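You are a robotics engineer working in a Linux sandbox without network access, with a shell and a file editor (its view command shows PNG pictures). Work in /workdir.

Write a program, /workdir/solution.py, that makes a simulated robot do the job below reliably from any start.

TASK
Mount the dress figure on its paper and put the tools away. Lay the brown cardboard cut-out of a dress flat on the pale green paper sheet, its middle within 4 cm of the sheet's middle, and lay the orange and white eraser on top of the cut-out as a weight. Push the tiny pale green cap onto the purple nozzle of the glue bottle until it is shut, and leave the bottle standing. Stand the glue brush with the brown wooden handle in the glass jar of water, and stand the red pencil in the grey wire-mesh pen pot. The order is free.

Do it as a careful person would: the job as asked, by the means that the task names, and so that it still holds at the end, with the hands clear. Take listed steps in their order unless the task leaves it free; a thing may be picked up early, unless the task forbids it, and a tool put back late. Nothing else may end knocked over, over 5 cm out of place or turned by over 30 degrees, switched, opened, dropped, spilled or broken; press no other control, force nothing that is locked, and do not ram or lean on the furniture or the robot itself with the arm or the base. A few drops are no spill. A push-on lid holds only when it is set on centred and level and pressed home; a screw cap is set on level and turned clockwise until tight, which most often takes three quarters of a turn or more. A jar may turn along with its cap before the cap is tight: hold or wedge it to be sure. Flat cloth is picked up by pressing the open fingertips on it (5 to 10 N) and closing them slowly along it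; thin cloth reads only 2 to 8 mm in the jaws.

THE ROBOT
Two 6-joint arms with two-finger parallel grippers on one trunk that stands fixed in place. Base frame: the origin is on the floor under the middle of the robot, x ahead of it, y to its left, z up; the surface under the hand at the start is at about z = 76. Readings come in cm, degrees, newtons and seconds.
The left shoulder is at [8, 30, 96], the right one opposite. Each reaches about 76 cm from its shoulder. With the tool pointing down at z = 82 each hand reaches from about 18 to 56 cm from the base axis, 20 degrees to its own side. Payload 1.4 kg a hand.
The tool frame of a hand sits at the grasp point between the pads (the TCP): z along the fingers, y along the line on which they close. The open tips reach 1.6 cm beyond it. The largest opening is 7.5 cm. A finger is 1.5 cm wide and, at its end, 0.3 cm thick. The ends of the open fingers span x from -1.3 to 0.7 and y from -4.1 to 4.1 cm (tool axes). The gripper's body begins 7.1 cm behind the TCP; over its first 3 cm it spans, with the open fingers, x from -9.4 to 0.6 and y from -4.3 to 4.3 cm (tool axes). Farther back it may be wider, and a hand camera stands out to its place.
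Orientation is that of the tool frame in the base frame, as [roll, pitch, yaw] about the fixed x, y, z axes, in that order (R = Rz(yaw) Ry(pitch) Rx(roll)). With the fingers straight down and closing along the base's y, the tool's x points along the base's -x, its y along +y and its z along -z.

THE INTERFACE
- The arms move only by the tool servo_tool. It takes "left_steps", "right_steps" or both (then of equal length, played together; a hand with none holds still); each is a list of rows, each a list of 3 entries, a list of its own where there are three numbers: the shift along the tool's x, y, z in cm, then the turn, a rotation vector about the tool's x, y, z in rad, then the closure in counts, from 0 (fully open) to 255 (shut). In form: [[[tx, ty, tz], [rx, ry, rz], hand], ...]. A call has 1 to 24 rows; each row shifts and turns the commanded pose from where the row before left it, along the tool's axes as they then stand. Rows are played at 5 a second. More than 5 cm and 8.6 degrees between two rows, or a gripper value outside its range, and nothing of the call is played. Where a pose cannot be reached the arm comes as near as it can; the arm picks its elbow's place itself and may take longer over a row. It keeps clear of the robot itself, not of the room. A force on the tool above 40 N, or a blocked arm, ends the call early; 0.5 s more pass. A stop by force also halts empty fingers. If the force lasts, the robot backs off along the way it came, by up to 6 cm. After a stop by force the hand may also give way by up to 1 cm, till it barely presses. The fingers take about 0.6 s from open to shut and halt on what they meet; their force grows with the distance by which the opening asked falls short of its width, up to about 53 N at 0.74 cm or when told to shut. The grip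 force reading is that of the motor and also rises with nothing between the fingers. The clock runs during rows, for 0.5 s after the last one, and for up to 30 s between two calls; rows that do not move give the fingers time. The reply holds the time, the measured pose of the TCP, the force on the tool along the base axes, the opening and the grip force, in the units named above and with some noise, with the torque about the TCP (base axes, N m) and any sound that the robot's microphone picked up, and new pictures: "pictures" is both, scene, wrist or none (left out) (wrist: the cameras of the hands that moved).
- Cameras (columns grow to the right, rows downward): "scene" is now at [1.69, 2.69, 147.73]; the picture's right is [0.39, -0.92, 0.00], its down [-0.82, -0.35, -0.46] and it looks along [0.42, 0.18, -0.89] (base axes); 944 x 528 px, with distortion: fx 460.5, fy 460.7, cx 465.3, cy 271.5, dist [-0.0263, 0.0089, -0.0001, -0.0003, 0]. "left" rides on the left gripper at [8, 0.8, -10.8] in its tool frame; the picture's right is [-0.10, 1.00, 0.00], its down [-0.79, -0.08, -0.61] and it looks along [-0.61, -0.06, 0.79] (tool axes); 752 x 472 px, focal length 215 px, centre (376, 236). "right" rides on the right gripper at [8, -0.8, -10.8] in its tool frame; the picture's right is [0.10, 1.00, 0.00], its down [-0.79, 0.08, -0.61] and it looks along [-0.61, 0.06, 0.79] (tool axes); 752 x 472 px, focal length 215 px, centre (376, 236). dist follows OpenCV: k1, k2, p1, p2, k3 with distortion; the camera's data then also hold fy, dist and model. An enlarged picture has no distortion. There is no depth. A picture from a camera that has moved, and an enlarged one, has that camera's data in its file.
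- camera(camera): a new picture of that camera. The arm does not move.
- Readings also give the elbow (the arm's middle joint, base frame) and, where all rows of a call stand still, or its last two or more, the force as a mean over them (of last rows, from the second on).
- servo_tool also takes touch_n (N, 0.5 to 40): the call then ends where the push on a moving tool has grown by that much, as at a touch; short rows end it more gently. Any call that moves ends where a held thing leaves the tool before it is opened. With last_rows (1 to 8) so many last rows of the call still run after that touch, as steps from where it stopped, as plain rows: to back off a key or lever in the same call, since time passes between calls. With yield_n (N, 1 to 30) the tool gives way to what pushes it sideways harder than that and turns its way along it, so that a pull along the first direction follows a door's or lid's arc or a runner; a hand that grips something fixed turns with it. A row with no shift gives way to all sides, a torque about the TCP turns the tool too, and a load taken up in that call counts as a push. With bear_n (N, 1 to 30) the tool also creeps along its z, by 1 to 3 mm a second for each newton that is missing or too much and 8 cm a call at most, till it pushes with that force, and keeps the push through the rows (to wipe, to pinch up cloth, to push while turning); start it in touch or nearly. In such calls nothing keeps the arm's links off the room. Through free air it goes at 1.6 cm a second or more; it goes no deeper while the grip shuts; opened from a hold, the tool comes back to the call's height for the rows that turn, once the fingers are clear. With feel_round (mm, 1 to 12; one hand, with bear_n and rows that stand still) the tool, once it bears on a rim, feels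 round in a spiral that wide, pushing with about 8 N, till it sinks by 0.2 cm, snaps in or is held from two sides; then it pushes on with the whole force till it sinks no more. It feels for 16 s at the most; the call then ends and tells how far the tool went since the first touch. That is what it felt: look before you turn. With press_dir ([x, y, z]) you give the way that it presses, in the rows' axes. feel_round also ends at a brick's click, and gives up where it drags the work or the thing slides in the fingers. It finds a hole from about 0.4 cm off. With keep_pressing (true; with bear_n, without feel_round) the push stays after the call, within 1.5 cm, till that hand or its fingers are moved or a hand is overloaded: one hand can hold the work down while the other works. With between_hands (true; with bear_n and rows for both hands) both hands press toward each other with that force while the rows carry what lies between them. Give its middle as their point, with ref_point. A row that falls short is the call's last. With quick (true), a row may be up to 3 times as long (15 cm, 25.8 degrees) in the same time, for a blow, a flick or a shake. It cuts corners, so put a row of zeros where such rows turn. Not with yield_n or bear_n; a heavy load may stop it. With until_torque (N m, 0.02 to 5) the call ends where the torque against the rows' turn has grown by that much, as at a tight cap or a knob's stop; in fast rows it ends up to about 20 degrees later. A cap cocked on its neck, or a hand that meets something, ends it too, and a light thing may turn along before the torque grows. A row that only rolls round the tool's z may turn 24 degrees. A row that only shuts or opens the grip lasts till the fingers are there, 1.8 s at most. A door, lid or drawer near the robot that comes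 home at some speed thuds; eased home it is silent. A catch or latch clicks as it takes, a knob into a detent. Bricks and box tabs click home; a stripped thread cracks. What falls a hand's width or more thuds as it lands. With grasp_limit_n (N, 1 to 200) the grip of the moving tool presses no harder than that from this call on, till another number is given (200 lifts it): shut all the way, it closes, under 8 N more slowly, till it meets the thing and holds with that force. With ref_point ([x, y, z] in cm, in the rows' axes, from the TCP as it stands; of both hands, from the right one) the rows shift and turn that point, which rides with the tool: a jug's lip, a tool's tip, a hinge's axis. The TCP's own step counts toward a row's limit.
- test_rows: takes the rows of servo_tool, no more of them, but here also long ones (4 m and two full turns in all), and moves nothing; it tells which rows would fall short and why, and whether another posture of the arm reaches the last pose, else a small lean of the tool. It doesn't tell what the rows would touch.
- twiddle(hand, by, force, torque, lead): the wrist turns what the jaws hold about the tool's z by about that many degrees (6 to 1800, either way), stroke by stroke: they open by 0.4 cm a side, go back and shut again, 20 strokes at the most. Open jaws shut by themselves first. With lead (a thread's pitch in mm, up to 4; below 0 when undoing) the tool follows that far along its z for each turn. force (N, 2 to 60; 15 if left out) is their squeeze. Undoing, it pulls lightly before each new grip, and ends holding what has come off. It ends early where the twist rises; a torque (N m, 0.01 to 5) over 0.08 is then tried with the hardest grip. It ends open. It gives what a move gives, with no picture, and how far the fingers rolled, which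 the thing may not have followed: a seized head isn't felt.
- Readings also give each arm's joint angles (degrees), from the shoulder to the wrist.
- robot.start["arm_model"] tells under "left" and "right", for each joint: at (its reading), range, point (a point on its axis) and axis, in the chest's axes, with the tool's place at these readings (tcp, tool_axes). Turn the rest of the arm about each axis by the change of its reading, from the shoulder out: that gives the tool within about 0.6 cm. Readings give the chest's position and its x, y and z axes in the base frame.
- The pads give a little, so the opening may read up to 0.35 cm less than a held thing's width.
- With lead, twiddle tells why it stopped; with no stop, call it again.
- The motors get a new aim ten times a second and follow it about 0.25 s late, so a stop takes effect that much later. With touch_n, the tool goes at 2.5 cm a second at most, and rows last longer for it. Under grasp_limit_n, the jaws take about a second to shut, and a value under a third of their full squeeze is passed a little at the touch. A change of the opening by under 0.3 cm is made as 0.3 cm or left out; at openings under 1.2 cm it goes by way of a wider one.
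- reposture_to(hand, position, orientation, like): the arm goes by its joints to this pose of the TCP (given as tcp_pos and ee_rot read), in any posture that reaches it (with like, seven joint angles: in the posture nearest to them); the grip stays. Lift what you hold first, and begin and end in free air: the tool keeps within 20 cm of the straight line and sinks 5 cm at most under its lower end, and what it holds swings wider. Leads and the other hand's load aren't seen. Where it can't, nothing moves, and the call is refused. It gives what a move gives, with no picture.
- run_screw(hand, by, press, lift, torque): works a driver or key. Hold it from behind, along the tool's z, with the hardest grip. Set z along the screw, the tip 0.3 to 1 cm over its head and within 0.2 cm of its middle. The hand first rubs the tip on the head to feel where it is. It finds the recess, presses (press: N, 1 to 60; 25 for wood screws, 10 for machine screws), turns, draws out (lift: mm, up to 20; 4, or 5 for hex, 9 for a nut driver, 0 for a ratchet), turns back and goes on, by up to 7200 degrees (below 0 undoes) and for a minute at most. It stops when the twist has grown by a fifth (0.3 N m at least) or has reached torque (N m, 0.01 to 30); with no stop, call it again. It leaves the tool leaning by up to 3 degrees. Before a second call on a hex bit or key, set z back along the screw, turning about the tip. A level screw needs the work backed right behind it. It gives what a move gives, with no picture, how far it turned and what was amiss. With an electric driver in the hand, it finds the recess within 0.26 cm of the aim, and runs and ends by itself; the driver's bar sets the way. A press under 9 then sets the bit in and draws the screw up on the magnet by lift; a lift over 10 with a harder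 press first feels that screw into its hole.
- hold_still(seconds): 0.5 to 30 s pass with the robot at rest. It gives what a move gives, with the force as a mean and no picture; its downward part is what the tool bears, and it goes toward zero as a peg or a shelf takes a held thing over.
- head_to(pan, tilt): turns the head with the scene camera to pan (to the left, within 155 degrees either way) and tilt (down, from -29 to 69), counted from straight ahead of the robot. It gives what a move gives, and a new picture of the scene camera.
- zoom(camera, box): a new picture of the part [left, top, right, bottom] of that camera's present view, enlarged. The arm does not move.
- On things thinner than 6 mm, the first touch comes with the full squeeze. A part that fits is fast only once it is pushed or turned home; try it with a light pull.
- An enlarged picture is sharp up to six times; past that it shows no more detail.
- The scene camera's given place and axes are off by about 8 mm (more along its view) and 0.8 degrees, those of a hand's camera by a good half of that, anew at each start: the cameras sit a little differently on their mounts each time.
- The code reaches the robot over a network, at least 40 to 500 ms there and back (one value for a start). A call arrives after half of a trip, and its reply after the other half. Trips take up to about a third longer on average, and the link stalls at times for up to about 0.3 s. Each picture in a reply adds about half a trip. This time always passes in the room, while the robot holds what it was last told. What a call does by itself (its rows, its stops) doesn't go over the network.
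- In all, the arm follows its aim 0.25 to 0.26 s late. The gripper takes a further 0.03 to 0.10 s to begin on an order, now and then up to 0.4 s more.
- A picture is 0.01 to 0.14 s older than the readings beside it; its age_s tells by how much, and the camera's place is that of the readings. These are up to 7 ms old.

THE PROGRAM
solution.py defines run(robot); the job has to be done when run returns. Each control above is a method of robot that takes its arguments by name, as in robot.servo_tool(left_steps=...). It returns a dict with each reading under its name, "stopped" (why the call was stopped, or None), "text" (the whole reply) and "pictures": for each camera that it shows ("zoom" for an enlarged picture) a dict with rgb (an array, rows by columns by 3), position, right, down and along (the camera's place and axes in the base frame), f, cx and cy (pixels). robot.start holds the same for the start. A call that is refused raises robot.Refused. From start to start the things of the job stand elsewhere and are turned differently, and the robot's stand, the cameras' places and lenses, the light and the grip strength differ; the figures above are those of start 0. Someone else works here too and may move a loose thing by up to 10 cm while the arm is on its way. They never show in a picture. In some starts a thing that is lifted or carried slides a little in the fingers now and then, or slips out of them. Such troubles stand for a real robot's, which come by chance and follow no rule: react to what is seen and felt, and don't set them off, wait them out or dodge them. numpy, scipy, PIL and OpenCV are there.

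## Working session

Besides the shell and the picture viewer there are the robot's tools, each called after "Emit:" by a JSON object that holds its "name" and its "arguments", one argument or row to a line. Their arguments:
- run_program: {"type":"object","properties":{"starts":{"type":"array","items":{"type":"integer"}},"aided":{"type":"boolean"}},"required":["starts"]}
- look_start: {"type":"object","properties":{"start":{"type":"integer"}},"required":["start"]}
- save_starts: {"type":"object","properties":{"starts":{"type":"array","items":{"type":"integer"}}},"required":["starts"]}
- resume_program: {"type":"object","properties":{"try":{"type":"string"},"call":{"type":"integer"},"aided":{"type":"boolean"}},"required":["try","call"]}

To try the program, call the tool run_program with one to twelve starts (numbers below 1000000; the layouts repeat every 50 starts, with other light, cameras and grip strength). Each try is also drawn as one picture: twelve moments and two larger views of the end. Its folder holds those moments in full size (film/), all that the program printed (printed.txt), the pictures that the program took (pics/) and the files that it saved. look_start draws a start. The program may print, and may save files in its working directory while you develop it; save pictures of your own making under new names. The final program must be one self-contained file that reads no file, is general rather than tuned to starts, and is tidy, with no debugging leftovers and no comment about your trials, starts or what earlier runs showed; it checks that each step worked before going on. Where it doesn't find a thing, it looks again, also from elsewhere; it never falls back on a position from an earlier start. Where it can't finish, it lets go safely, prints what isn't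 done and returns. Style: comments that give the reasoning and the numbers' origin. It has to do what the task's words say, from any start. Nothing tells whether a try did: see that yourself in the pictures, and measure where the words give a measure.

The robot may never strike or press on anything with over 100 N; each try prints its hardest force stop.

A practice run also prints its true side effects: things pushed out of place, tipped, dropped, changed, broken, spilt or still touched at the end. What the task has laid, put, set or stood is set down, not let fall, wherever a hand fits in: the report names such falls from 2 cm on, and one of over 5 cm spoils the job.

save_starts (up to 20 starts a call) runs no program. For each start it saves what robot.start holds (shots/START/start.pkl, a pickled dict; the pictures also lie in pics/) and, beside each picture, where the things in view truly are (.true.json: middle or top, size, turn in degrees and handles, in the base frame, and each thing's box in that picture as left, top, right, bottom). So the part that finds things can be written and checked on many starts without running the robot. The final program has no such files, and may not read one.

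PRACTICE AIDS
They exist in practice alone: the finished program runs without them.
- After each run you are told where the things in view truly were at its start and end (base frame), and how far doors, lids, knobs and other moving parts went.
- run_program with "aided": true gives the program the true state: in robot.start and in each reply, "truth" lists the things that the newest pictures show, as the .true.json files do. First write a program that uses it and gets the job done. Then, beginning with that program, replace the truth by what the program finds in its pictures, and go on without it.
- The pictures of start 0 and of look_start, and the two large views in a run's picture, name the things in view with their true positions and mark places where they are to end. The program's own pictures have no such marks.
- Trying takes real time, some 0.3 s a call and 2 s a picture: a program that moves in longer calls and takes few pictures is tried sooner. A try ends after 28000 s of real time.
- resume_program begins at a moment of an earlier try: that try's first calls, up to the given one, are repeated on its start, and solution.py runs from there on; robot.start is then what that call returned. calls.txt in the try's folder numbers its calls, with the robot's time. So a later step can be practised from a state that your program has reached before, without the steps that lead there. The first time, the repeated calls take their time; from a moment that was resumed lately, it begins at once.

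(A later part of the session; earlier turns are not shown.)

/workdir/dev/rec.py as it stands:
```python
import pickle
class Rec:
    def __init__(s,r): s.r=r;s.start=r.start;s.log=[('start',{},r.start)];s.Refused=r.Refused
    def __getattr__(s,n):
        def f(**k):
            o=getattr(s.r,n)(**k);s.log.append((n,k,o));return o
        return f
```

```bash
cd /workdir; wc dev/parts/*.py dev/rec.py dev/tail.py; ls runs | tail -15; free -m
```

```text
  178   995  7125 dev/parts/10_kin.py
  299  1990 16140 dev/parts/20_calib.py
  189  1472 10936 dev/parts/25_see.py
  156  1262  9022 dev/parts/28_body.py
  220  1297 10982 dev/parts/30_motion.py
  372  2504 18540 dev/parts/35_plan.py
  234  1767 13255 dev/parts/40_scout.py
  198  1174 10267 dev/parts/50_job.py
    7    15   247 dev/rec.py
   44   140  2646 dev/tail.py
 1897 12616 99160 total
031_start348
031_start349
031_start368
032_start386
032_start387
032_start388
032_start404
032_start408
032_start419
032_start427
032_start429
032_start433
032_start442
032_start446
032_start448
               total        used        free      shared  buff/cache   available
Mem:            3984         294        3736          13         155        3689
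Swap:              0           0           0
```

```bash
cd /workdir; cat dev/parts/50_job.py
```

```text
# ---------------------------------------------------------------- the job

class Job:
    """Does the steps one by one, looking after each, and tries again what is not done."""

    TRIES = 7                           # for each step, counting the moves that only prepare it
    EASY = 4.5                          # a plan that costs more is near a limit or an obstacle

    def __init__(self, robot):
        # The standing things are sought first, so that no part of theirs is taken for a small thing.
        self.things = things = [Thing(name) for name in ("bottle", "pot", "jar", "sheet", "cut-out", "eraser",
                                                         "pencil", "brush")] + [Thing("cap", "fallen cap")]
        bottle, pot, jar, sheet, figure, eraser, pencil, brush, cap = things
        self.rig = Rig(robot)
        self.scout = Scout(self.rig, things)
        self.mounting = MountFigure(figure, sheet, things)
        self.weighing = WeighDown(eraser, self.mounting, things)
        # The sticks come last, as they make the vessels taller.
        self.steps = [self.mounting, self.weighing, CapBottle(cap, bottle, things),
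                      StandIn(pencil, pot, things), StandIn(brush, jar, things)]
        self.held = None                # (step, arm, hold) while a thing is in a hand

    def approach(self, thing, arm, hold, opening):
        """Brings the hand to 2 cm above its hold on a thing; returns the tool's pose for that hold."""
        planned, shape = tool_at(thing.pose, hold), thing.shape
        arm.open(opening)
        arm.travel(Space(arm, self.things, opening), arm.chain.solve(planned.p + HOVER * UP, planned.R))
        if not self.scout.measure(thing, arm):
            thing.shown = np.inf
            raise Trouble(f"the {thing.name} is not to be seen from above")
        tool = tool_at(thing.pose, hold)
        space = Space(arm, [other for other in self.things if other is not thing], opening)
        if (thing.shape is not shape or norm(rotvec(tool.R @ planned.R.T)) > rad(20)
                or not best_pose(space, tool[None], HOVER) < best_pose(space, planned[None], HOVER) + 2):
            raise Trouble(f"the {thing.name} lies otherwise than planned for")
        arm.slide(tool.p + 2.0 * UP, tool.R)
        arm.settle(tool.p + 2.0 * UP, 0.15, 0.7)
        thing.shown, thing.laid, thing.vessel = np.inf, False, None
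        return tool

    def rake(self, thing, arm, holds):
        """Draws the fingertips through `holds`, bearing down with 2.5 N and pulling against 1.5 N of friction."""
        tool = self.approach(thing, arm, holds[0], 0.0)
        arm.touch_down(tool.p, tool.R)
        path = tool_at(thing.pose, holds[1:])
        stroke = (path.p[-1] - tool.p) * [1, 1, 0]
        commands = arm.commands(arm.reach(path.p + (arm.pose[0] - tool.p) * UP, path.R), 0.2)
        self.rig.send({arm: list(commands + arm.lead(1.5 * unit(stroke) - 2.5 * UP))})
        thing.p = thing.p + stroke - 1.2 * unit(stroke)
        arm.slide(path.p[-1] + HOVER * UP, path.R[-1])

    def gripping(self, step, arm):
        return arm.closure == 255 and step.grip.widths[0] < arm.width < step.grip.widths[1]

    def carrying(self):
        """The room for the loaded arm. A flat thing is kept low where the way is known to be free."""
        step, arm, hold = self.held
        known = all(other.p is not None or other.fast for other in step.others)
        floor = TABLE + 3 if step.thing.shape.flat and known else Space.FLOOR
        return Space(arm, step.others, arm.width, load_spheres(step.thing.shape, hold), floor)

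    def pick(self, step, arm, hold):
        thing, grip = step.thing, step.grip
        tool = self.approach(thing, arm, hold, grip.opening)
        if grip.touches:
            arm.touch_down(tool.p, tool.R)
            if step.on_sheet(tool):
                arm.lift_off()          # tips that bear on paper would bunch it up and take it along
        else:
            arm.slide(tool.p, tool.R, 0.15)
            arm.settle(tool.p, 0.15, 0.25)
        hold = held_at(Poses(*arm.pose), thing)
        hold.p[1] = 0                   # the jaws centre what they shut on
        arm.shut(grip.squeeze)
        if not self.gripping(step, arm):
            raise Trouble(f"the jaws did not close on the {thing.name}")
        self.held = step, arm, hold
        lifts = tool.p + np.outer([HOVER, LOW - thing.shape.level], UP)
        gaps = self.carrying().gaps(arm.reach(lifts, tool.R))[0]
        arm.slide(lifts[int(gaps[0] < min(0.8, gaps[1] - 0.3))], tool.R)

    def bring(self, step):
        """Carries the held thing to above its place, and returns the tool's pose for setting it down."""
        thing, target = step.thing, step.target
        trusted = step.sheltered        # the plate and the arm hide that target, and each way in is a risk
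        for _ in range(6):
            _, arm, hold = self.held
            tool = step.release(arm, hold)
            if not np.isfinite(tool.cost):
                raise Trouble(f"this hold does not take the {thing.name} to its place")
            space, above = self.carrying(), arm.reach(tool.p + step.rise * UP, tool.R)
            changed = None
            if thing.shape.stick and space.obscurity(above, hold) > Scout.DIM:
                self.scout.make_way(space, above, lambda q: space.obscurity(q, hold))
                changed = self.scout.slid(thing, arm, hold)
            if not changed:
                arm.travel(space, above, 0.7)
                arm.settle(tool.p + step.rise * UP, 0.25, 0.6)
                changed = self.scout.slid(thing, arm, hold)
            if not self.gripping(step, arm):
                raise Trouble(f"the {thing.name} has slipped out")
            if changed:
                self.held = step, arm, changed
                continue
            if target is None:
                return tool
            before = target.p
            if not self.scout.measure(target, arm) and not trusted:      # it has been moved, or the arm hides it
                if not self.scout.refind(target, space):
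                    raise Trouble(f"the {target.name} is not where it was")
                trusted = norm(target.p - before) < 1.2
            elif norm(target.p - before) < 1.2:
                return Poses(tool.p + target.p - before, tool.R)
        raise Trouble(f"the {thing.name} or its place keeps shifting")

    def put(self, step):
        """Sets the held thing down; it is let go only if it has come down well, and its target is still there."""
        thing, target = step.thing, step.target
        for attempt in range(3):
            tool = self.bring(step)
            _, arm, hold = self.held
            with contextlib.suppress(Trouble):
                if step.set_down(arm, tool) and (attempt > 0 or target is None or thing.fast or not (
                        self.scout.remains(target, arm) < 0.45 or self.scout.slid(thing, arm, hold))):
                    break
            arm.slide(tool.p + step.rise * UP, tool.R, 0.2)     # straight back, out of the vessel or off the nozzle
        else:
            raise Trouble(f"the {thing.name} does not go into its place")
        thing.p, thing.R = None if thing.fast else tool.p + tool.R @ hold.p, tool.R @ hold.R
        thing.laid, thing.vessel = True, target if isinstance(step, StandIn) else None
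        self.held = None
        step.leave(arm, tool)

    def work(self, step):
        """Does a step, or where that is hard a move that makes it easier."""
        arms, room = self.rig.arms, self.scout.room()
        if step is self.mounting and self.weighing.thing.p is not None and self.weighing.met():
            step = SetAside(self.weighing, arms, room)          # the figure is to be laid anew, under its weight
        if step.thing.shape.flat and min(step.grasp_costs(arm).min() for arm in arms) > self.EASY:
            cost, *rake = plan_rake(step, arms, room)
            if cost < step.plan(arms)[0] + 2:
                return self.rake(step.thing, *rake)
        cost, arm, hold = step.plan(arms)
        if cost > self.EASY and step.target:
            relay = SetAside(step, arms, room)
            other, *grasp = relay.plan(arms)
            if other < min(cost - 2, 20):
                step, (arm, hold) = relay, grasp
        if arm is None:
            raise Trouble(f"no arm can take the {step.thing.name} to its place")
        self.pick(step, arm, hold)
        self.put(step)

    def let_go(self):
        """After trouble: sets down what is still held, and lifts the open hands off the table."""
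        if self.held:
            step, arm, _ = self.held
            self.rig.send({arm: [arm.command]}, rest=3)         # jaws that have lost their thing need time to shut
            if self.gripping(step, arm):
                try:
                    self.put(SetAside(step, self.rig.arms, self.scout.room()))
                except Trouble:
                    p, R = arm.pose
                    if self.gripping(step, arm):
                        arm.touch_down(p, R, p[2] - TABLE)
            if self.held:
                self.held, step.thing.p = None, None
        for arm in self.rig.arms:
            p, R = arm.pose
            if arm.closure == 255:
                arm.open(min(arm.width + 2.5, arm.FULL), 2)
            if p[2] < TABLE + HOVER:
                arm.slide(p + 3 * UP, R)

    def do(self):
        tries, troubled = dict.fromkeys(self.steps, 0), False
        for _ in range((self.TRIES + 1) * len(self.steps)):
            try:
                if troubled:
                    troubled = False
                    self.let_go()
                self.scout.review()
                due = [step for step in self.steps if step.ready() and not step.done() and tries[step] < self.TRIES]
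                if not due:
                    break
                tries[due[0]] += 1
                self.work(due[0])
            except Trouble as trouble:
                print(f"Looking again: {trouble}")
                troubled = True
        undone = [step.text for step in self.steps if not step.done()]
        print("Not done: " + "; ".join(undone) if undone else "Done: all five steps are checked.")


def run(robot):
    Job(robot).do()
```

```bash
cd /workdir; cat dev/parts/35_plan.py dev/parts/28_body.py
```

```text
# ---------------------------------------------------------------- the steps

HOVER = 4.5                             # the hand looks from this far above a grasp
LOW = 2.4                               # a height between the sheet's curled edge (1.4) and the robot's plate (4)
YAWS = rad(np.arange(0, 360, 10))


def held_at(tool, thing):
    """The thing's pose in the frame of the tool: a hold."""
    return Poses(apply(inverse(tool.R), thing.p - tool.p), inverse(tool.R) @ thing.R, tool.cost)


def tool_at(place, hold):
    """The tool's pose when the thing, held so, is at a place."""
    R = place.R @ inverse(hold.R)
    return Poses(place.p - apply(R, hold.p), R, place.cost + hold.cost)


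class Grip:
    """How a thing is pinched off the table.

    The jaws come down at `opening`, shut with `squeeze` newtons and must then read between `widths`.
    The pads pass through the thing `height` above the table, at one of the `stations` (x along the
    thing, cost), with the tips `lowest` above the table; at 0 they feel for it.
    Tilts are about the line of closing, positive with the camera underneath, and cost 1 at `ease`.
    Rolls lift one finger above the other. Jaws that come down at a skew turn the thing as they shut;
    a tilt then helps to reach a thing that lies across the arm. Angles are in degrees.
    """

    TILTS = (-20, -10, 0, 10, 20, 30, 40, 48)       # beyond these the hand's body meets the table

    def __init__(self, opening, widths, squeeze, stations, height, lowest, ease,
                 yaws=(0, 180), tilts=TILTS, rolls=(0,), skews=(0,)):
        self.opening, self.widths, self.squeeze, self.touches = opening, widths, squeeze, lowest == 0
        k, yaw, tilt, roll, skew = grid(range(len(stations)), rad(yaws), rad(tilts), rad(rolls), rad(skews))
        x, cost = np.array(stations, float)[k.astype(int)].T
        R = turn(2, yaw + skew) @ turn(0, roll) @ turn(1, -tilt) @ DOWN
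        # The flat tip, 1.6 cm beyond the TCP, is 1.4 cm wide: a tilt puts its corner lower.
        tip = lowest + 0.68 * np.abs(R[:, 2, 0]) + 1.5 * np.abs(R[:, 2, 1])
        p = np.outer(x, [1, 0, 0]) + height * UP + R[..., 2] * ((tip - height) / R[:, 2, 2] - 1.6)[:, None]
        self.tools = Poses(p, R, cost + (tilt / rad(ease)) ** 2 + (roll / rad(10)) ** 2 + (skew / rad(35)) ** 2)


GRIPS = {
    # Across the waist or the stand's stem, and too lightly to buckle the card.
    # Tilted any further, the tips would hold the card's thin edge with their corners only.
    SHAPES["cut-out"]: Grip(5.0, (0.9, 4.2), 16, [(2.95, 0), (-5.8, 0.2)], 0.15, 0, 14, tilts=(-10, 0, 10)),
    SHAPES["eraser"]: Grip(5.6, (0.7, 3.4), 15, [(0, 0)], 0.7, 0.2, 30, rolls=(-10, 0, 10), skews=(-30, -15, 0, 15, 30)),
    # The tips stay above the rim, which goes down to the bottle's collar.
    SHAPES["cap"]: Grip(3.6, (0.6, 1.7), 30, [(0, 0)], 1.3, 0.8, 12, range(0, 360, 10), (-10, 0, 10, 20, 30)),
    # Leaning over its top, so that the hand is above it once it is upright again.
    SHAPES["fallen cap"]: Grip(3.6, (0.6, 1.7), 30, [(1.4, 0)], 0.62, 0, 90, tilts=(-20, 0, 20, 30, 40, 48)),
    # So far toward an end that the fingers stay above the vessel's rim.
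    SHAPES["pencil"]: Grip(3.2, (0.25, 1.3), 40, [(x * s, cost) for x, cost in ((3.5, 0.3), (5, 0), (6.5, 0.5))
                                                  for s in (-1, 1)], 0.4, 0, 60),
    SHAPES["brush"]: Grip(3.2, (0.25, 1.4), 40, [(-3.5, 0.3), (-5, 0), (-6.5, 0.5)], 0.6, 0, 60),
}


def best_pose(space, tools, rise):
    """The tool poses' costs with the arm's strain added, there and `rise` above."""
    low, high = (space.chain.solve(tools.p + up * UP, tools.R) for up in (0, rise))
    cost = np.where(np.minimum(space.slack(low), space.slack(high)) > 2, tools.cost, np.inf)
    usable = np.isfinite(cost)
    cost[usable] += space.strain(low[usable]) + 0.5 * space.strain(high[usable])
    return cost


def swung(tools, rise, ahead, yaw):
    """The tool poses lifted, moved away from the robot and turned about the vertical."""
    return Poses(tools.p + [ahead, 0, rise], turn(2, yaw) @ tools.R)


class Step:
    """Carrying a thing to a place on, or in, its target."""

    height = 0.05                       # of a flat thing's origin, once it lies on its target

    def __init__(self, thing, target, things):
        self.thing, self.target = thing, target
        self.others = [other for other in things if other is not thing]

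    @property
    def sheltered(self):
        """Whether a flat thing must go partly under the robot's plate."""
        return self.thing.shape.flat and self.target is not None and self.target.p[0] < EDGE + 5

    @property
    def rise(self):
        """The thing comes down to its place from this far above."""
        return LOW - self.height if self.sheltered else 4.0

    @property
    def grip(self):
        return GRIPS[self.thing.shape]

    def holds(self):
        shape = self.thing.shape
        return held_at(self.grip.tools, Poses(shape.level * UP, shape.rest))

    def ready(self):
        return self.thing.p is not None and self.target.p is not None

    def done(self):
        return self.ready() and self.thing.laid and self.met()

    def release_space(self, arm, hold):
        load = load_spheres(self.thing.shape, hold) if self.thing.shape.flat else NO_LOAD
        return Space(arm, self.others, self.grip.opening - 1.5, load)

    def on_sheet(self, tools):
        """For poses of the tool, whether an open fingertip would be over the sheet."""
        sheet = next(thing for thing in self.others if thing.name == "sheet")
        tips = [tools.p + apply(tools.R, [0, side * self.grip.opening / 2, 1.6]) for side in (-1, 1)]
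        return sheet.p is not None and np.any(np.all(np.abs((tips - sheet.p) @ sheet.R[:, :2]) < np.add(SHEET, 1), -1), 0)

    def grasp_costs(self, arm, shift=0.0):
        """What it costs the arm to take each hold, were the thing shifted so far."""
        tools = tool_at(Poses(self.thing.p + shift, self.thing.R), self.holds())
        tools.cost += 2 * self.on_sheet(tools)
        return best_pose(Space(arm, self.others, self.grip.opening), tools, HOVER)

    def release(self, arm, hold):
        """The best pose of the tool for setting the thing down; the nearer to straight down the better."""
        tools = tool_at(self.places(), Poses(hold.p, hold.R))
        tools.cost += (1 + tools.R[:, 2, 2]) ** 2
        space = self.release_space(arm, hold)
        tools.cost = best_pose(space, tools, self.rise)
        if np.isfinite(tools.cost).any():
            tools = tools[np.isfinite(tools.cost)]
            tools.cost += self.drawbacks(space, tools, hold)
        return tools[tools.cost.argmin()]

    def drawbacks(self, space, tools, hold):
        """Further costs of reachable poses for setting down: under the plate there must also be a way in."""
        costs, best = np.full(len(tools.p), np.inf), np.argsort(tools.cost)[:20]
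        costs[best] = self.sheltered and np.min([
            best_pose(space, swung(tools[best], self.rise, ahead, yaw), HOVER)
            + best_pose(space, swung(tools[best], self.rise, ahead / 2, yaw / 2), 0) for ahead, yaw in Space.EXITS], 0) / 2
        return costs

    def plan(self, arms):
        """The cheapest way to do the step with one hold: (cost, arm, hold)."""
        holds, best = self.holds(), (np.inf, None, None)
        for arm in arms:
            costs = self.grasp_costs(arm)
            for k in np.argsort(costs):
                if costs[k] >= best[0] - 0.1:
                    break
                cost = costs[k] + self.release(arm, holds[k]).cost
                if cost < best[0]:
                    best = cost, arm, holds[k]
        return best

    def set_down(self, arm, tool):
        """Lowers till the thing is borne, and eases off so that parting fingers drag no paper along.

        Tells if the thing has come down to its place.
        """
        arm.slide(tool.p + 0.8 * UP, tool.R, 0.3)
        arm.touch_down(tool.p, tool.R)
        arm.lift_off()
        return True

    def leave(self, arm, tool):
        """Parts the fingers just enough, and rises slowly at first, as a tip may still be touching paper."""
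        arm.open(arm.width + (1.4 if self.thing.shape.flat else 2.3), 2)
        arm.slide(arm.pose[0] + 0.6 * UP, tool.R, 0.05)
        arm.slide(arm.pose[0] + max(self.rise - 0.6, 2) * UP, tool.R)


class MountFigure(Step):
    text = "lay the cut-out on the sheet"

    def places(self):
        """The sheet's middle, or up to 2.6 cm off it where the arm needs that, or to bare the skirt for the weight."""
        yaw, off, way = grid(YAWS, [0, 1.3, 2.6], rad([-45, 0, 45]))
        p = self.target.p + off[:, None] * heading(way) + self.height * UP
        covered = np.maximum(EDGE + 4 - (p[:, 0] - 2.8 * np.cos(yaw)), 0)
        return Poses(p, turn(2, yaw), (off / 2.2) ** 2 + 2.5 * (covered - covered.min()))

    def met(self):
        """The task allows 4 cm; the rest is left for the error of measuring."""
        return norm(self.thing.p - self.target.p) < 3.5


class WeighDown(Step):
    text = "lay the eraser on the cut-out"
    height = 0.9

    def __init__(self, thing, mounting, things):
        super().__init__(thing, mounting.thing, things)
        self.mounting = mounting

    def ready(self):
        return super().ready() and self.mounting.done()

    def places(self):
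        """On the skirt, the figure's broadest part, and best along the figure."""
        yaw, x = grid(YAWS, [-0.9, -2.0, -2.8, 0.2])
        p = self.target.p + np.outer(x, self.target.R[:, 0]) + self.height * UP
        return Poses(p, turn(2, yaw) @ self.target.R, 0.7 * np.sin(yaw) ** 2 + 0.5 * np.abs(x + 0.9))

    def met(self):
        """The sleeve's middle is 1.2 cm from the eraser's own; the card must bear both."""
        x, y, _ = (self.thing.p - self.target.p) @ self.target.R
        return abs(y) < np.interp(x, *np.transpose(DRESS), 0, 0) - 0.8


class CapBottle(Step):
    text = "push the cap onto the bottle"
    rise = 3.5

    def __init__(self, thing, target, things):
        super().__init__(thing, target, things)
        self.aims = itertools.cycle([0.0, 0.4, -0.4])

    def release_space(self, arm, hold):
        """The fingers are meant to come right up to the nozzle."""
        space = super().release_space(arm, hold)
        space.cylinders = [c for c in space.cylinders if norm(c[0] - self.target.at(SEAT)) > 2]
        return space

    def places(self):
        return Poses(np.tile(self.target.at(SEAT), (len(YAWS), 1)), turn(2, YAWS) @ UPRIGHT)

    def set_down(self, arm, tool):
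        """Threads the cap over the tip, then pushes along the bottle's axis till it snaps."""
        # Tilted jaws squeeze the cap away from the hand's camera, and seen from there its distance is the least
        # certain: so each new try aims a little nearer or farther.
        away = unit(-tool.R[:, 0] * [1, 1, 0])
        seat, tip = tool.p - away * (0.14 - 0.8 * tool.R[2, 0] + next(self.aims)), TIP - SEAT
        arm.inch(seat + (tip + 0.7) * UP, tool.R)
        arm.settle(seat + (tip + 0.7) * UP, 0.1, 0.3)
        arm.rig.heard.clear()
        arm.inch(seat + (tip - 1.2) * UP, pace=0.08)
        if arm.pose[0][2] > seat[2] + tip - 0.45:       # the rim has met the tip
            return False
        for force in (20, 26, 32):      # push fits take up to 30 N
            arm.push(arm.chain.solve(seat, tool.R), force)
            if any("snap" in sound for sound in arm.rig.heard):
                self.thing.fast, self.target.shape = True, SHAPES["shut bottle"]
                self.target.shapes, self.target.shown = [self.target.shape], np.inf
                return True
        return False

    def done(self):
        return self.thing.fast and self.target.p is not None


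class StandIn(Step):
    """Stands a stick in a vessel, its +x end down (the brush's bristles)."""

    def __init__(self, thing, target, things):
        super().__init__(thing, target, things)
        self.text = f"stand the {thing.name} in the {target.name}"
        self.depth = target.shape.bulk[0][1]

    @property
    def rise(self):
        return self.depth + 2.0

    def places(self):
        """The lower end just above the bottom; a lean keeps the shaft and that end equally far from the wall."""
        flips = np.arange(0, 6, self.thing.shape.symmetry)
        yaw, lean, side, flip = grid(YAWS, rad([-18, 0, 10, 18]), rad([-15, 0, 15]), flips)
        down = turn(2, yaw) @ turn(0, side) @ turn(1, np.pi / 2 - lean)
        axis = down[..., 0]
        foot = self.target.p + 1.0 * UP - axis * [1, 1, 0] / axis[:, 2:] * (self.depth - 1) / 2
        slant = np.arccos(-axis[:, 2])
        return Poses(foot - self.thing.shape.bulk[0][1] * axis, down @ turn(2, flip), ((slant - rad(15)) / rad(15)) ** 2)

    def drawbacks(self, space, tools, hold):
        """Above the vessel the head should see the stick, to tell if it has pivoted."""
        return 2 * space.obscurity(space.chain.solve(tools.p + self.rise * UP, tools.R), hold)

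    def set_down(self, arm, tool):
        """Goes in slowly, and no further if the end meets the rim: the soft arm then lags behind."""
        arm.slide(tool.p + (self.depth - 2.5) * UP, tool.R, 0.15)
        return arm.pose[0][2] < tool.p[2] + self.depth - 1.8 and super().set_down(arm, tool)

    def leave(self, arm, tool):
        """Draws back along the fingers, as the stick may come to lean on one of them."""
        arm.open(self.grip.opening, 2)
        arm.slide(arm.pose[0] + UP - 4 * tool.R[:, 2], tool.R)

    def met(self):
        return abs(self.thing.R[2, 0]) > 0.7 and norm((self.thing.p - self.target.p)[:2]) < 5


class SetAside(Step):
    """Puts a step's thing on bare table, best where and how that step is easy with a new hold."""

    def __init__(self, step, arms, room):
        super().__init__(step.thing, None, step.others)
        arms = arms if step.target and step.target.p is not None else []
        shape, holds = step.thing.shape, step.holds()
        x, y, yaw = grid(np.arange(26, 55, 4), np.arange(-40, 41, 4), YAWS[::3])
        p = np.column_stack([x, y, np.full(len(x), TABLE + shape.level)])
        width = np.min([room(p + s * shape.reach * heading(yaw)) for s in np.linspace(-1, 1, 5)], 0)
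        spots = Poses(p, turn(2, yaw) @ shape.rest)[width >= min(4.0, np.sort(width)[-50])]
        onward = np.full(len(spots.p), 20.0)
        for arm in arms:
            later = np.array([step.release(arm, holds[k]).cost for k in range(len(holds.p))])
            for k in np.argsort(later + holds.cost)[:4]:
                cost = best_pose(Space(arm, self.others, self.grip.opening), tool_at(spots, holds[k]), HOVER)
                onward = np.minimum(onward, cost + later[k])
        spots.cost = onward
        self.spots = spots[np.argsort(onward)[:400]]

    def places(self):
        return self.spots


def tips_at(point, R, cost=0.0):
    """Poses of the shut tool that put the lowest corner of its tips at a point."""
    corner = -np.tanh(10 * R[..., 2, :]) * [0.68, 0.3, 0] + 1.6 * UP
    return Poses(point - apply(R, corner), R, cost)


def strokes(space, starts, stride):
    """Leads the tips on from each start (point, attitude, cost) by equal strides, turning the hand as it needs.

    After each stride it yields the cheapest path so far, with its mean cost.
    """
    (points, R, fixed), each = starts, np.arange(len(starts[0]))
    turns = rad(6) * np.vstack([np.zeros(3), np.eye(3), -np.eye(3), np.transpose(grid(*[[-1, 1]] * 3))])
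    path = [tips_at(points, R, best_pose(space, tips_at(points, R), HOVER))]
    while np.isfinite(path[-1].cost).any():
        options = tips_at(points + len(path) * stride, rot(turns)[:, None] @ path[-1].R, 2 * norm(turns)[:, None])
        options.cost = best_pose(space, options, HOVER)
        path.append(options[options.cost.argmin(0), each])
        costs = fixed + 2 * np.mean([poses.cost for poses in path], 0)
        k = costs.argmin()
        yield Poses([poses.p[k] for poses in path], [poses.R[k] for poses in path], costs[k])


def plan_rake(step, arms, room):
    """The best way to rake a flat thing along with the shut fingertips: (cost, arm, holds along the way).

    The tips may lean out over it from any side, so they reach farther than a pinch, which must lie across it.
    They go down 1.2 cm behind it or, where they cannot, on its edge, and then have to trust to friction.
    """
    thing, best = step.thing, (np.inf, None, None)
    width, body = thing.shape.edges[0].points[:, 1].max(), load_spheres(thing.shape, thing.pose)
    for skew, arm, side in itertools.product(rad([0, -17, 17, -34, 34, -50, 50]), arms, rad([90, -90])):
        way, out = thing.R @ heading(side + skew), thing.p - arm.chain.base
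        yaw, tilt, spin, behind = grid(np.arctan2(out[1], out[0]) + rad(np.arange(-50, 51, 10)),
                                       rad([20, 35, 45, 50, 55, 59, 63]), rad(np.arange(-120, 121, 20)), [0.3, 1.2])
        points = thing.p * [1, 1, 0] + TABLE * UP - np.outer(width + behind, way) / np.cos(skew)
        R = turn(2, yaw) @ turn(1, -tilt) @ DOWN @ turn(2, spin)
        fixed = (tilt / rad(60)) ** 2 + (skew / rad(45)) ** 2 + 3 * (1.2 - behind)
        space = Space(arm, step.others, 0.0)
        costs = best_pose(space, tips_at(points, R, fixed), HOVER)
        if costs.min() >= best[0]:
            continue
        k = np.argsort(costs)[:8]
        for path in itertools.islice(strokes(space, (points[k], R[k], fixed[k]), 1.5 * way), 2, 7, 2):
            shift = (1.5 * len(path.p) - 2.7) * way
            # Raked at a skew, the thing goes somewhere between the stroke's way and straight across itself.
            swept = body[:, :3] + np.linspace(0, [shift, thing.R[:, 1] * (thing.R[:, 1] @ shift)], 4)[1:, :, None]
            knocks = sum(ramp((norm((swept - other.p)[..., :2]) - body[:, 3]).min(-1) - other.shape.reach, 0.5, -2).mean()
                         for other in step.others if other.standing)
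            # Till a pinch can take it, the thing should at least come nearer.
            onward = min(14 + norm(out + shift) - norm(out), *(step.grasp_costs(other, shift).min() for other in arms))
            cramped = ramp((room(body[:, :3] + shift) - body[:, 3]).min(), 2.5, -0.5)
            cost = path.cost[0] + 8 * knocks + 4 * cramped + onward / 2
            if cost < best[0]:
                best = cost, arm, held_at(path, thing)
    return best


# ---------------------------------------------------------------- keeping clear

NO_LOAD = np.zeros((0, 4))


def hand_spheres(width):
    """Rows of centre and radius, in tool axes, that fill the hand at an opening.

    A finger is a plate that widens from 1.4 cm at its tip to 10 cm at the palm, and thickens
    from 0.3 to 2.4 cm. Behind the palm come the motor, and the camera on its boom.
    """
    spheres = []
    for z, r, back, count in ((1.35, 0.25, -0.7, 2), (0, 0.4, -2.1, 3), (-1.6, 0.65, -3.6, 3),
                              (-3.3, 0.9, -5.2, 4), (-5.2, 1.2, -8.6, 4)):
        spheres += [(x, side * (width / 2 + r), z, r) for x in np.linspace(0.65 - r, back, count) for side in (-1, 1)]
    spheres += [(x, y, -7.3, 1.4) for x in np.linspace(-0.6, -8.4, 4) for y in (-3, 0, 3)]
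    return np.array(spheres + [(-4.4, 0, -11, 3.2), (-4.4, 0, -14.5, 3.2), (1, 0, -12.2, 1.5),
                               (5, 0, -12.2, 1.5), (8.8, 0, -11.9, 2.8)])


def arm_spheres(chain, q):
    """Centres and radii along the arm, from the wrist's motor back to the upper arm."""
    shoulder, elbow, wrist, pivot, link, _ = chain.skeleton(q)
    centres = [pivot - 5 * link[..., 0], pivot - 8 * link[..., 0], pivot]
    centres += [wrist + (elbow - wrist) * t for t in (0, 0.2, 0.4, 0.6, 0.8, 1)]
    centres += [elbow + (shoulder - elbow) * 0.25]
    return np.stack(centres, -2), np.array([3.5, 3.5, 3.5, 4.5, 4, 4, 4, 4.5, 5.5, 4.5])


def load_spheres(shape, hold):
    """Spheres that fill a thing at the pose `hold`, or else that line its outline."""
    spheres = [(x, 0, 0, r) for low, high, r in shape.bulk for x in np.linspace(low + r, high - r, 2 + int((high - low) / 3))]
    spheres = np.array(spheres or [(*point, 0.4) for point in shape.edges[0].points[::3]])
    return np.column_stack([hold.p + spheres[:, :3] @ hold.R.T, spheres[:, 3]])


def outside(beyond):
    """The signed distance to a box or cylinder, from the distances beyond each pair of its faces."""
    return norm(np.maximum(beyond, 0)) + np.minimum(beyond.max(-1), 0)


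class Space:
    """The room for an arm at one opening and with one load, among the given things."""

    FLOOR = TABLE + 15.0                # travel above this passes over the bottle, the tallest thing
    # The robot's plate, by middle and half size. On it stand the mast and the arms' bases.
    PLATE = np.array([[0.0, 0.0, np.mean(PLATE_LEVELS)], [EDGE, 43.2, np.ptp(PLATE_LEVELS) / 2]])
    EXITS = list(itertools.product([5, 10], rad([0, 55, -55])))     # ways out from under it: shift ahead, and yaw
    POSTS = [(np.array([0.0, 0.0, 116.0]), UP, 30.0, 3.5), (np.array([6.0, 30.0, 92.0]), UP, 7.0, 5.5),
             (np.array([6.0, -30.0, 92.0]), UP, 7.0, 5.5)]

    def __init__(self, arm, things, width, load=NO_LOAD, floor=FLOOR):
        self.arm, self.chain, self.floor = arm, arm.chain, floor
        self.hand, self.loaded = np.vstack([hand_spheres(width), load]), len(load)
        self.cylinders = self.POSTS + [(thing.at((low + high) / 2), thing.R[:, 0], (high - low) / 2, r)
                                       for thing in things if thing.p is not None for low, high, r in thing.shape.bulk]

    def spheres(self, q):
        """Centres and radii: of the hand, of its load, and of the arm."""
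        p, R = self.chain.pose(q)
        links, radii = arm_spheres(self.chain, q)
        return np.concatenate([p[..., None, :] + self.hand[:, :3] @ inverse(R), links], -2), np.r_[self.hand[:, 3], radii]

    def hidden(self, q, points):
        """For each posture, the share of the points that the arm, with 1 cm to spare, hides from the head."""
        (centres, radii), eye = Space(self.arm, [], 1.0).spheres(q), self.arm.rig.eye
        return covered(unit(points - eye), centres - eye, radii + 1.0).mean(-1)

    def obscurity(self, q, hold):
        """How badly the head sees the long end of a held stick: 0 if it sees all of it, and from the side."""
        (p, R), axis = self.chain.pose(q), hold.R[:, 0] * np.sign(hold.p @ hold.R[:, 0])
        points = p[..., None, :] + (hold.p + np.outer([-2, 0.5, 3, 5.5, 8], axis)) @ inverse(R)
        side = np.abs(np.sum(unit(p - self.arm.rig.eye) * R[..., 1], -1))
        return self.hidden(q, points) + 0.5 * ramp(side, 0.4, 0.05)

    def gaps(self, q):
        """For each posture: the least gap to anything, and the height of the lowest point."""
        points, radii = self.spheres(q)
        (hand, links), link_radii = np.split(points, [len(self.hand)], -2), radii[len(self.hand):]
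        gap = outside(np.abs(points - self.PLATE[0]) - self.PLATE[1])
        for middle, axis, half, radius in self.cylinders:
            along = (points - middle) @ axis
            out = np.stack([np.abs(along) - half, norm(points - middle - along[..., None] * axis) - radius], -1)
            gap = np.minimum(gap, outside(out))
        # The fingers' ends and the load may meet the table; the hand may not meet its own arm.
        height = points[..., 2] - TABLE
        raised = np.r_[self.hand[:len(self.hand) - self.loaded, 2] < -3, [False] * self.loaded, link_radii > 0]
        gap = np.minimum(gap, np.where(raised, height, 99)) - radii
        free = (self.hand[:, 2] > -6) | (self.hand[:, 0] > 4)
        own = norm(hand[..., free, None, :] - links[..., None, 4:, :]) - self.hand[free, 3, None] - link_radii[4:]
        return np.minimum(gap.min(-1), own.min((-1, -2))), (points[..., 2] - radii).min(-1)

    def slack(self, q):
        """Degrees to the nearest joint limit; the arm follows badly within 14 of a straight elbow."""
        low = np.maximum(self.chain.low, [-9, -9, rad(14) - self.chain.bend, -9, -9, -9])
        motors = q - self.arm.offset
        return np.nan_to_num(np.degrees(np.minimum(motors - low, self.chain.high - motors)).min(-1), nan=-99)

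    def strain(self, q):
        """A cost for each posture: it grows near limits and obstacles, and is infinite at them.

        A tightly folded arm costs too, as it is too stiff to touch things lightly.
        """
        slack = self.slack(q)
        cost, usable = np.full(slack.shape, np.inf), slack > 2
        gap = self.gaps(q[usable])[0]
        tight = 3 * ramp(gap, 3, 0.5) ** 2 + 4 * ramp(gap, 0.5, 0)
        cost[usable] = np.where(gap > 0, 2 * ramp(slack[usable], 14, 2) ** 2 + tight, np.inf)
        return cost + 3 * np.nan_to_num(ramp(q[..., 2], rad(128), rad(155))) ** 2

    def route(self, start, goal, margin=1.0):
        """Joint waypoints that keep clear, if they can by `margin`, and do their travel above the floor level.

        The shortest way is sought in a graph of both ends, raised copies of them and a few high postures.
        """
        nodes = [start, goal]
        for q in (start, goal):
            p, R = self.chain.pose(q)
            inward = unit((self.chain.base - p) * [1, 1, 0])
            nodes += [self.chain.solve(p + side + up * UP, R) for up in (0, 5, 10, 15, 22)
                      for side in (0 * UP, 4 * inward, 10 * inward, [5, 0, 0])][1:]
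            if p[0] < EDGE + 15:
                nodes += [self.chain.solve(p + [ahead, 0, up], turn(2, yaw) @ R)
                          for ahead, yaw in self.EXITS for up in (0, 15)]
            nodes += [np.r_[q[0], rad([shoulder, 70, 60]), share * q[4:]] for shoulder in (5, 25) for share in (0, 1)]
        nodes = np.array(nodes)
        nodes = np.vstack([nodes[:2], nodes[2:][np.isfinite(self.strain(nodes[2:]))]])
        # An end that is tight or low already must not bar every way from it.
        gaps, lowest = self.gaps(nodes[:2])
        needed, ground = min(margin, gaps.min() - 0.2), min(TABLE + 2.0, lowest.min() - 0.3)
        first, second = np.triu_indices(len(nodes), 1)
        q = np.linspace(nodes[first], nodes[second], 7)
        gap, low = self.gaps(q)
        steps = np.diff(self.chain.pose(q)[0], axis=0)
        turning = np.abs(q[1] - q[0]).max(-1)
        danger = 6 * ramp(low, self.floor, (self.floor + TABLE) / 2) + 6 * ramp(gap, 4, 0.5) ** 2
        lengths = (norm(steps) + 10 * turning + (danger[1:] + danger[:-1]) / 2 * (norm(steps[..., :2]) + 10 * turning))
        graph = np.zeros((len(nodes),) * 2)
        graph[first, second] = np.where((gap.min(0) > needed) & (low.min(0) > ground), 3 + lengths.sum(0), 0)
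        while True:
            before = dijkstra(graph, directed=False, indices=1, return_predecessors=True)[1]
            if before[0] < 0 and needed > 0.1:
                return self.route(start, goal, 0.1)
            if before[0] < 0:
                raise Trouble("there is no clear way")
            way = [0]
            while way[-1] != 1:
                way.append(before[way[-1]])
            gap, low = self.gaps(np.linspace(nodes[way[:-1]], nodes[way[1:]], 40))
            blocked = np.flatnonzero((gap.min(0) <= needed) | (low.min(0) <= ground))
            if len(blocked) == 0:
                return nodes[way[1:]]
            for k in blocked:
                graph[way[k], way[k + 1]] = graph[way[k + 1], way[k]] = 0
```

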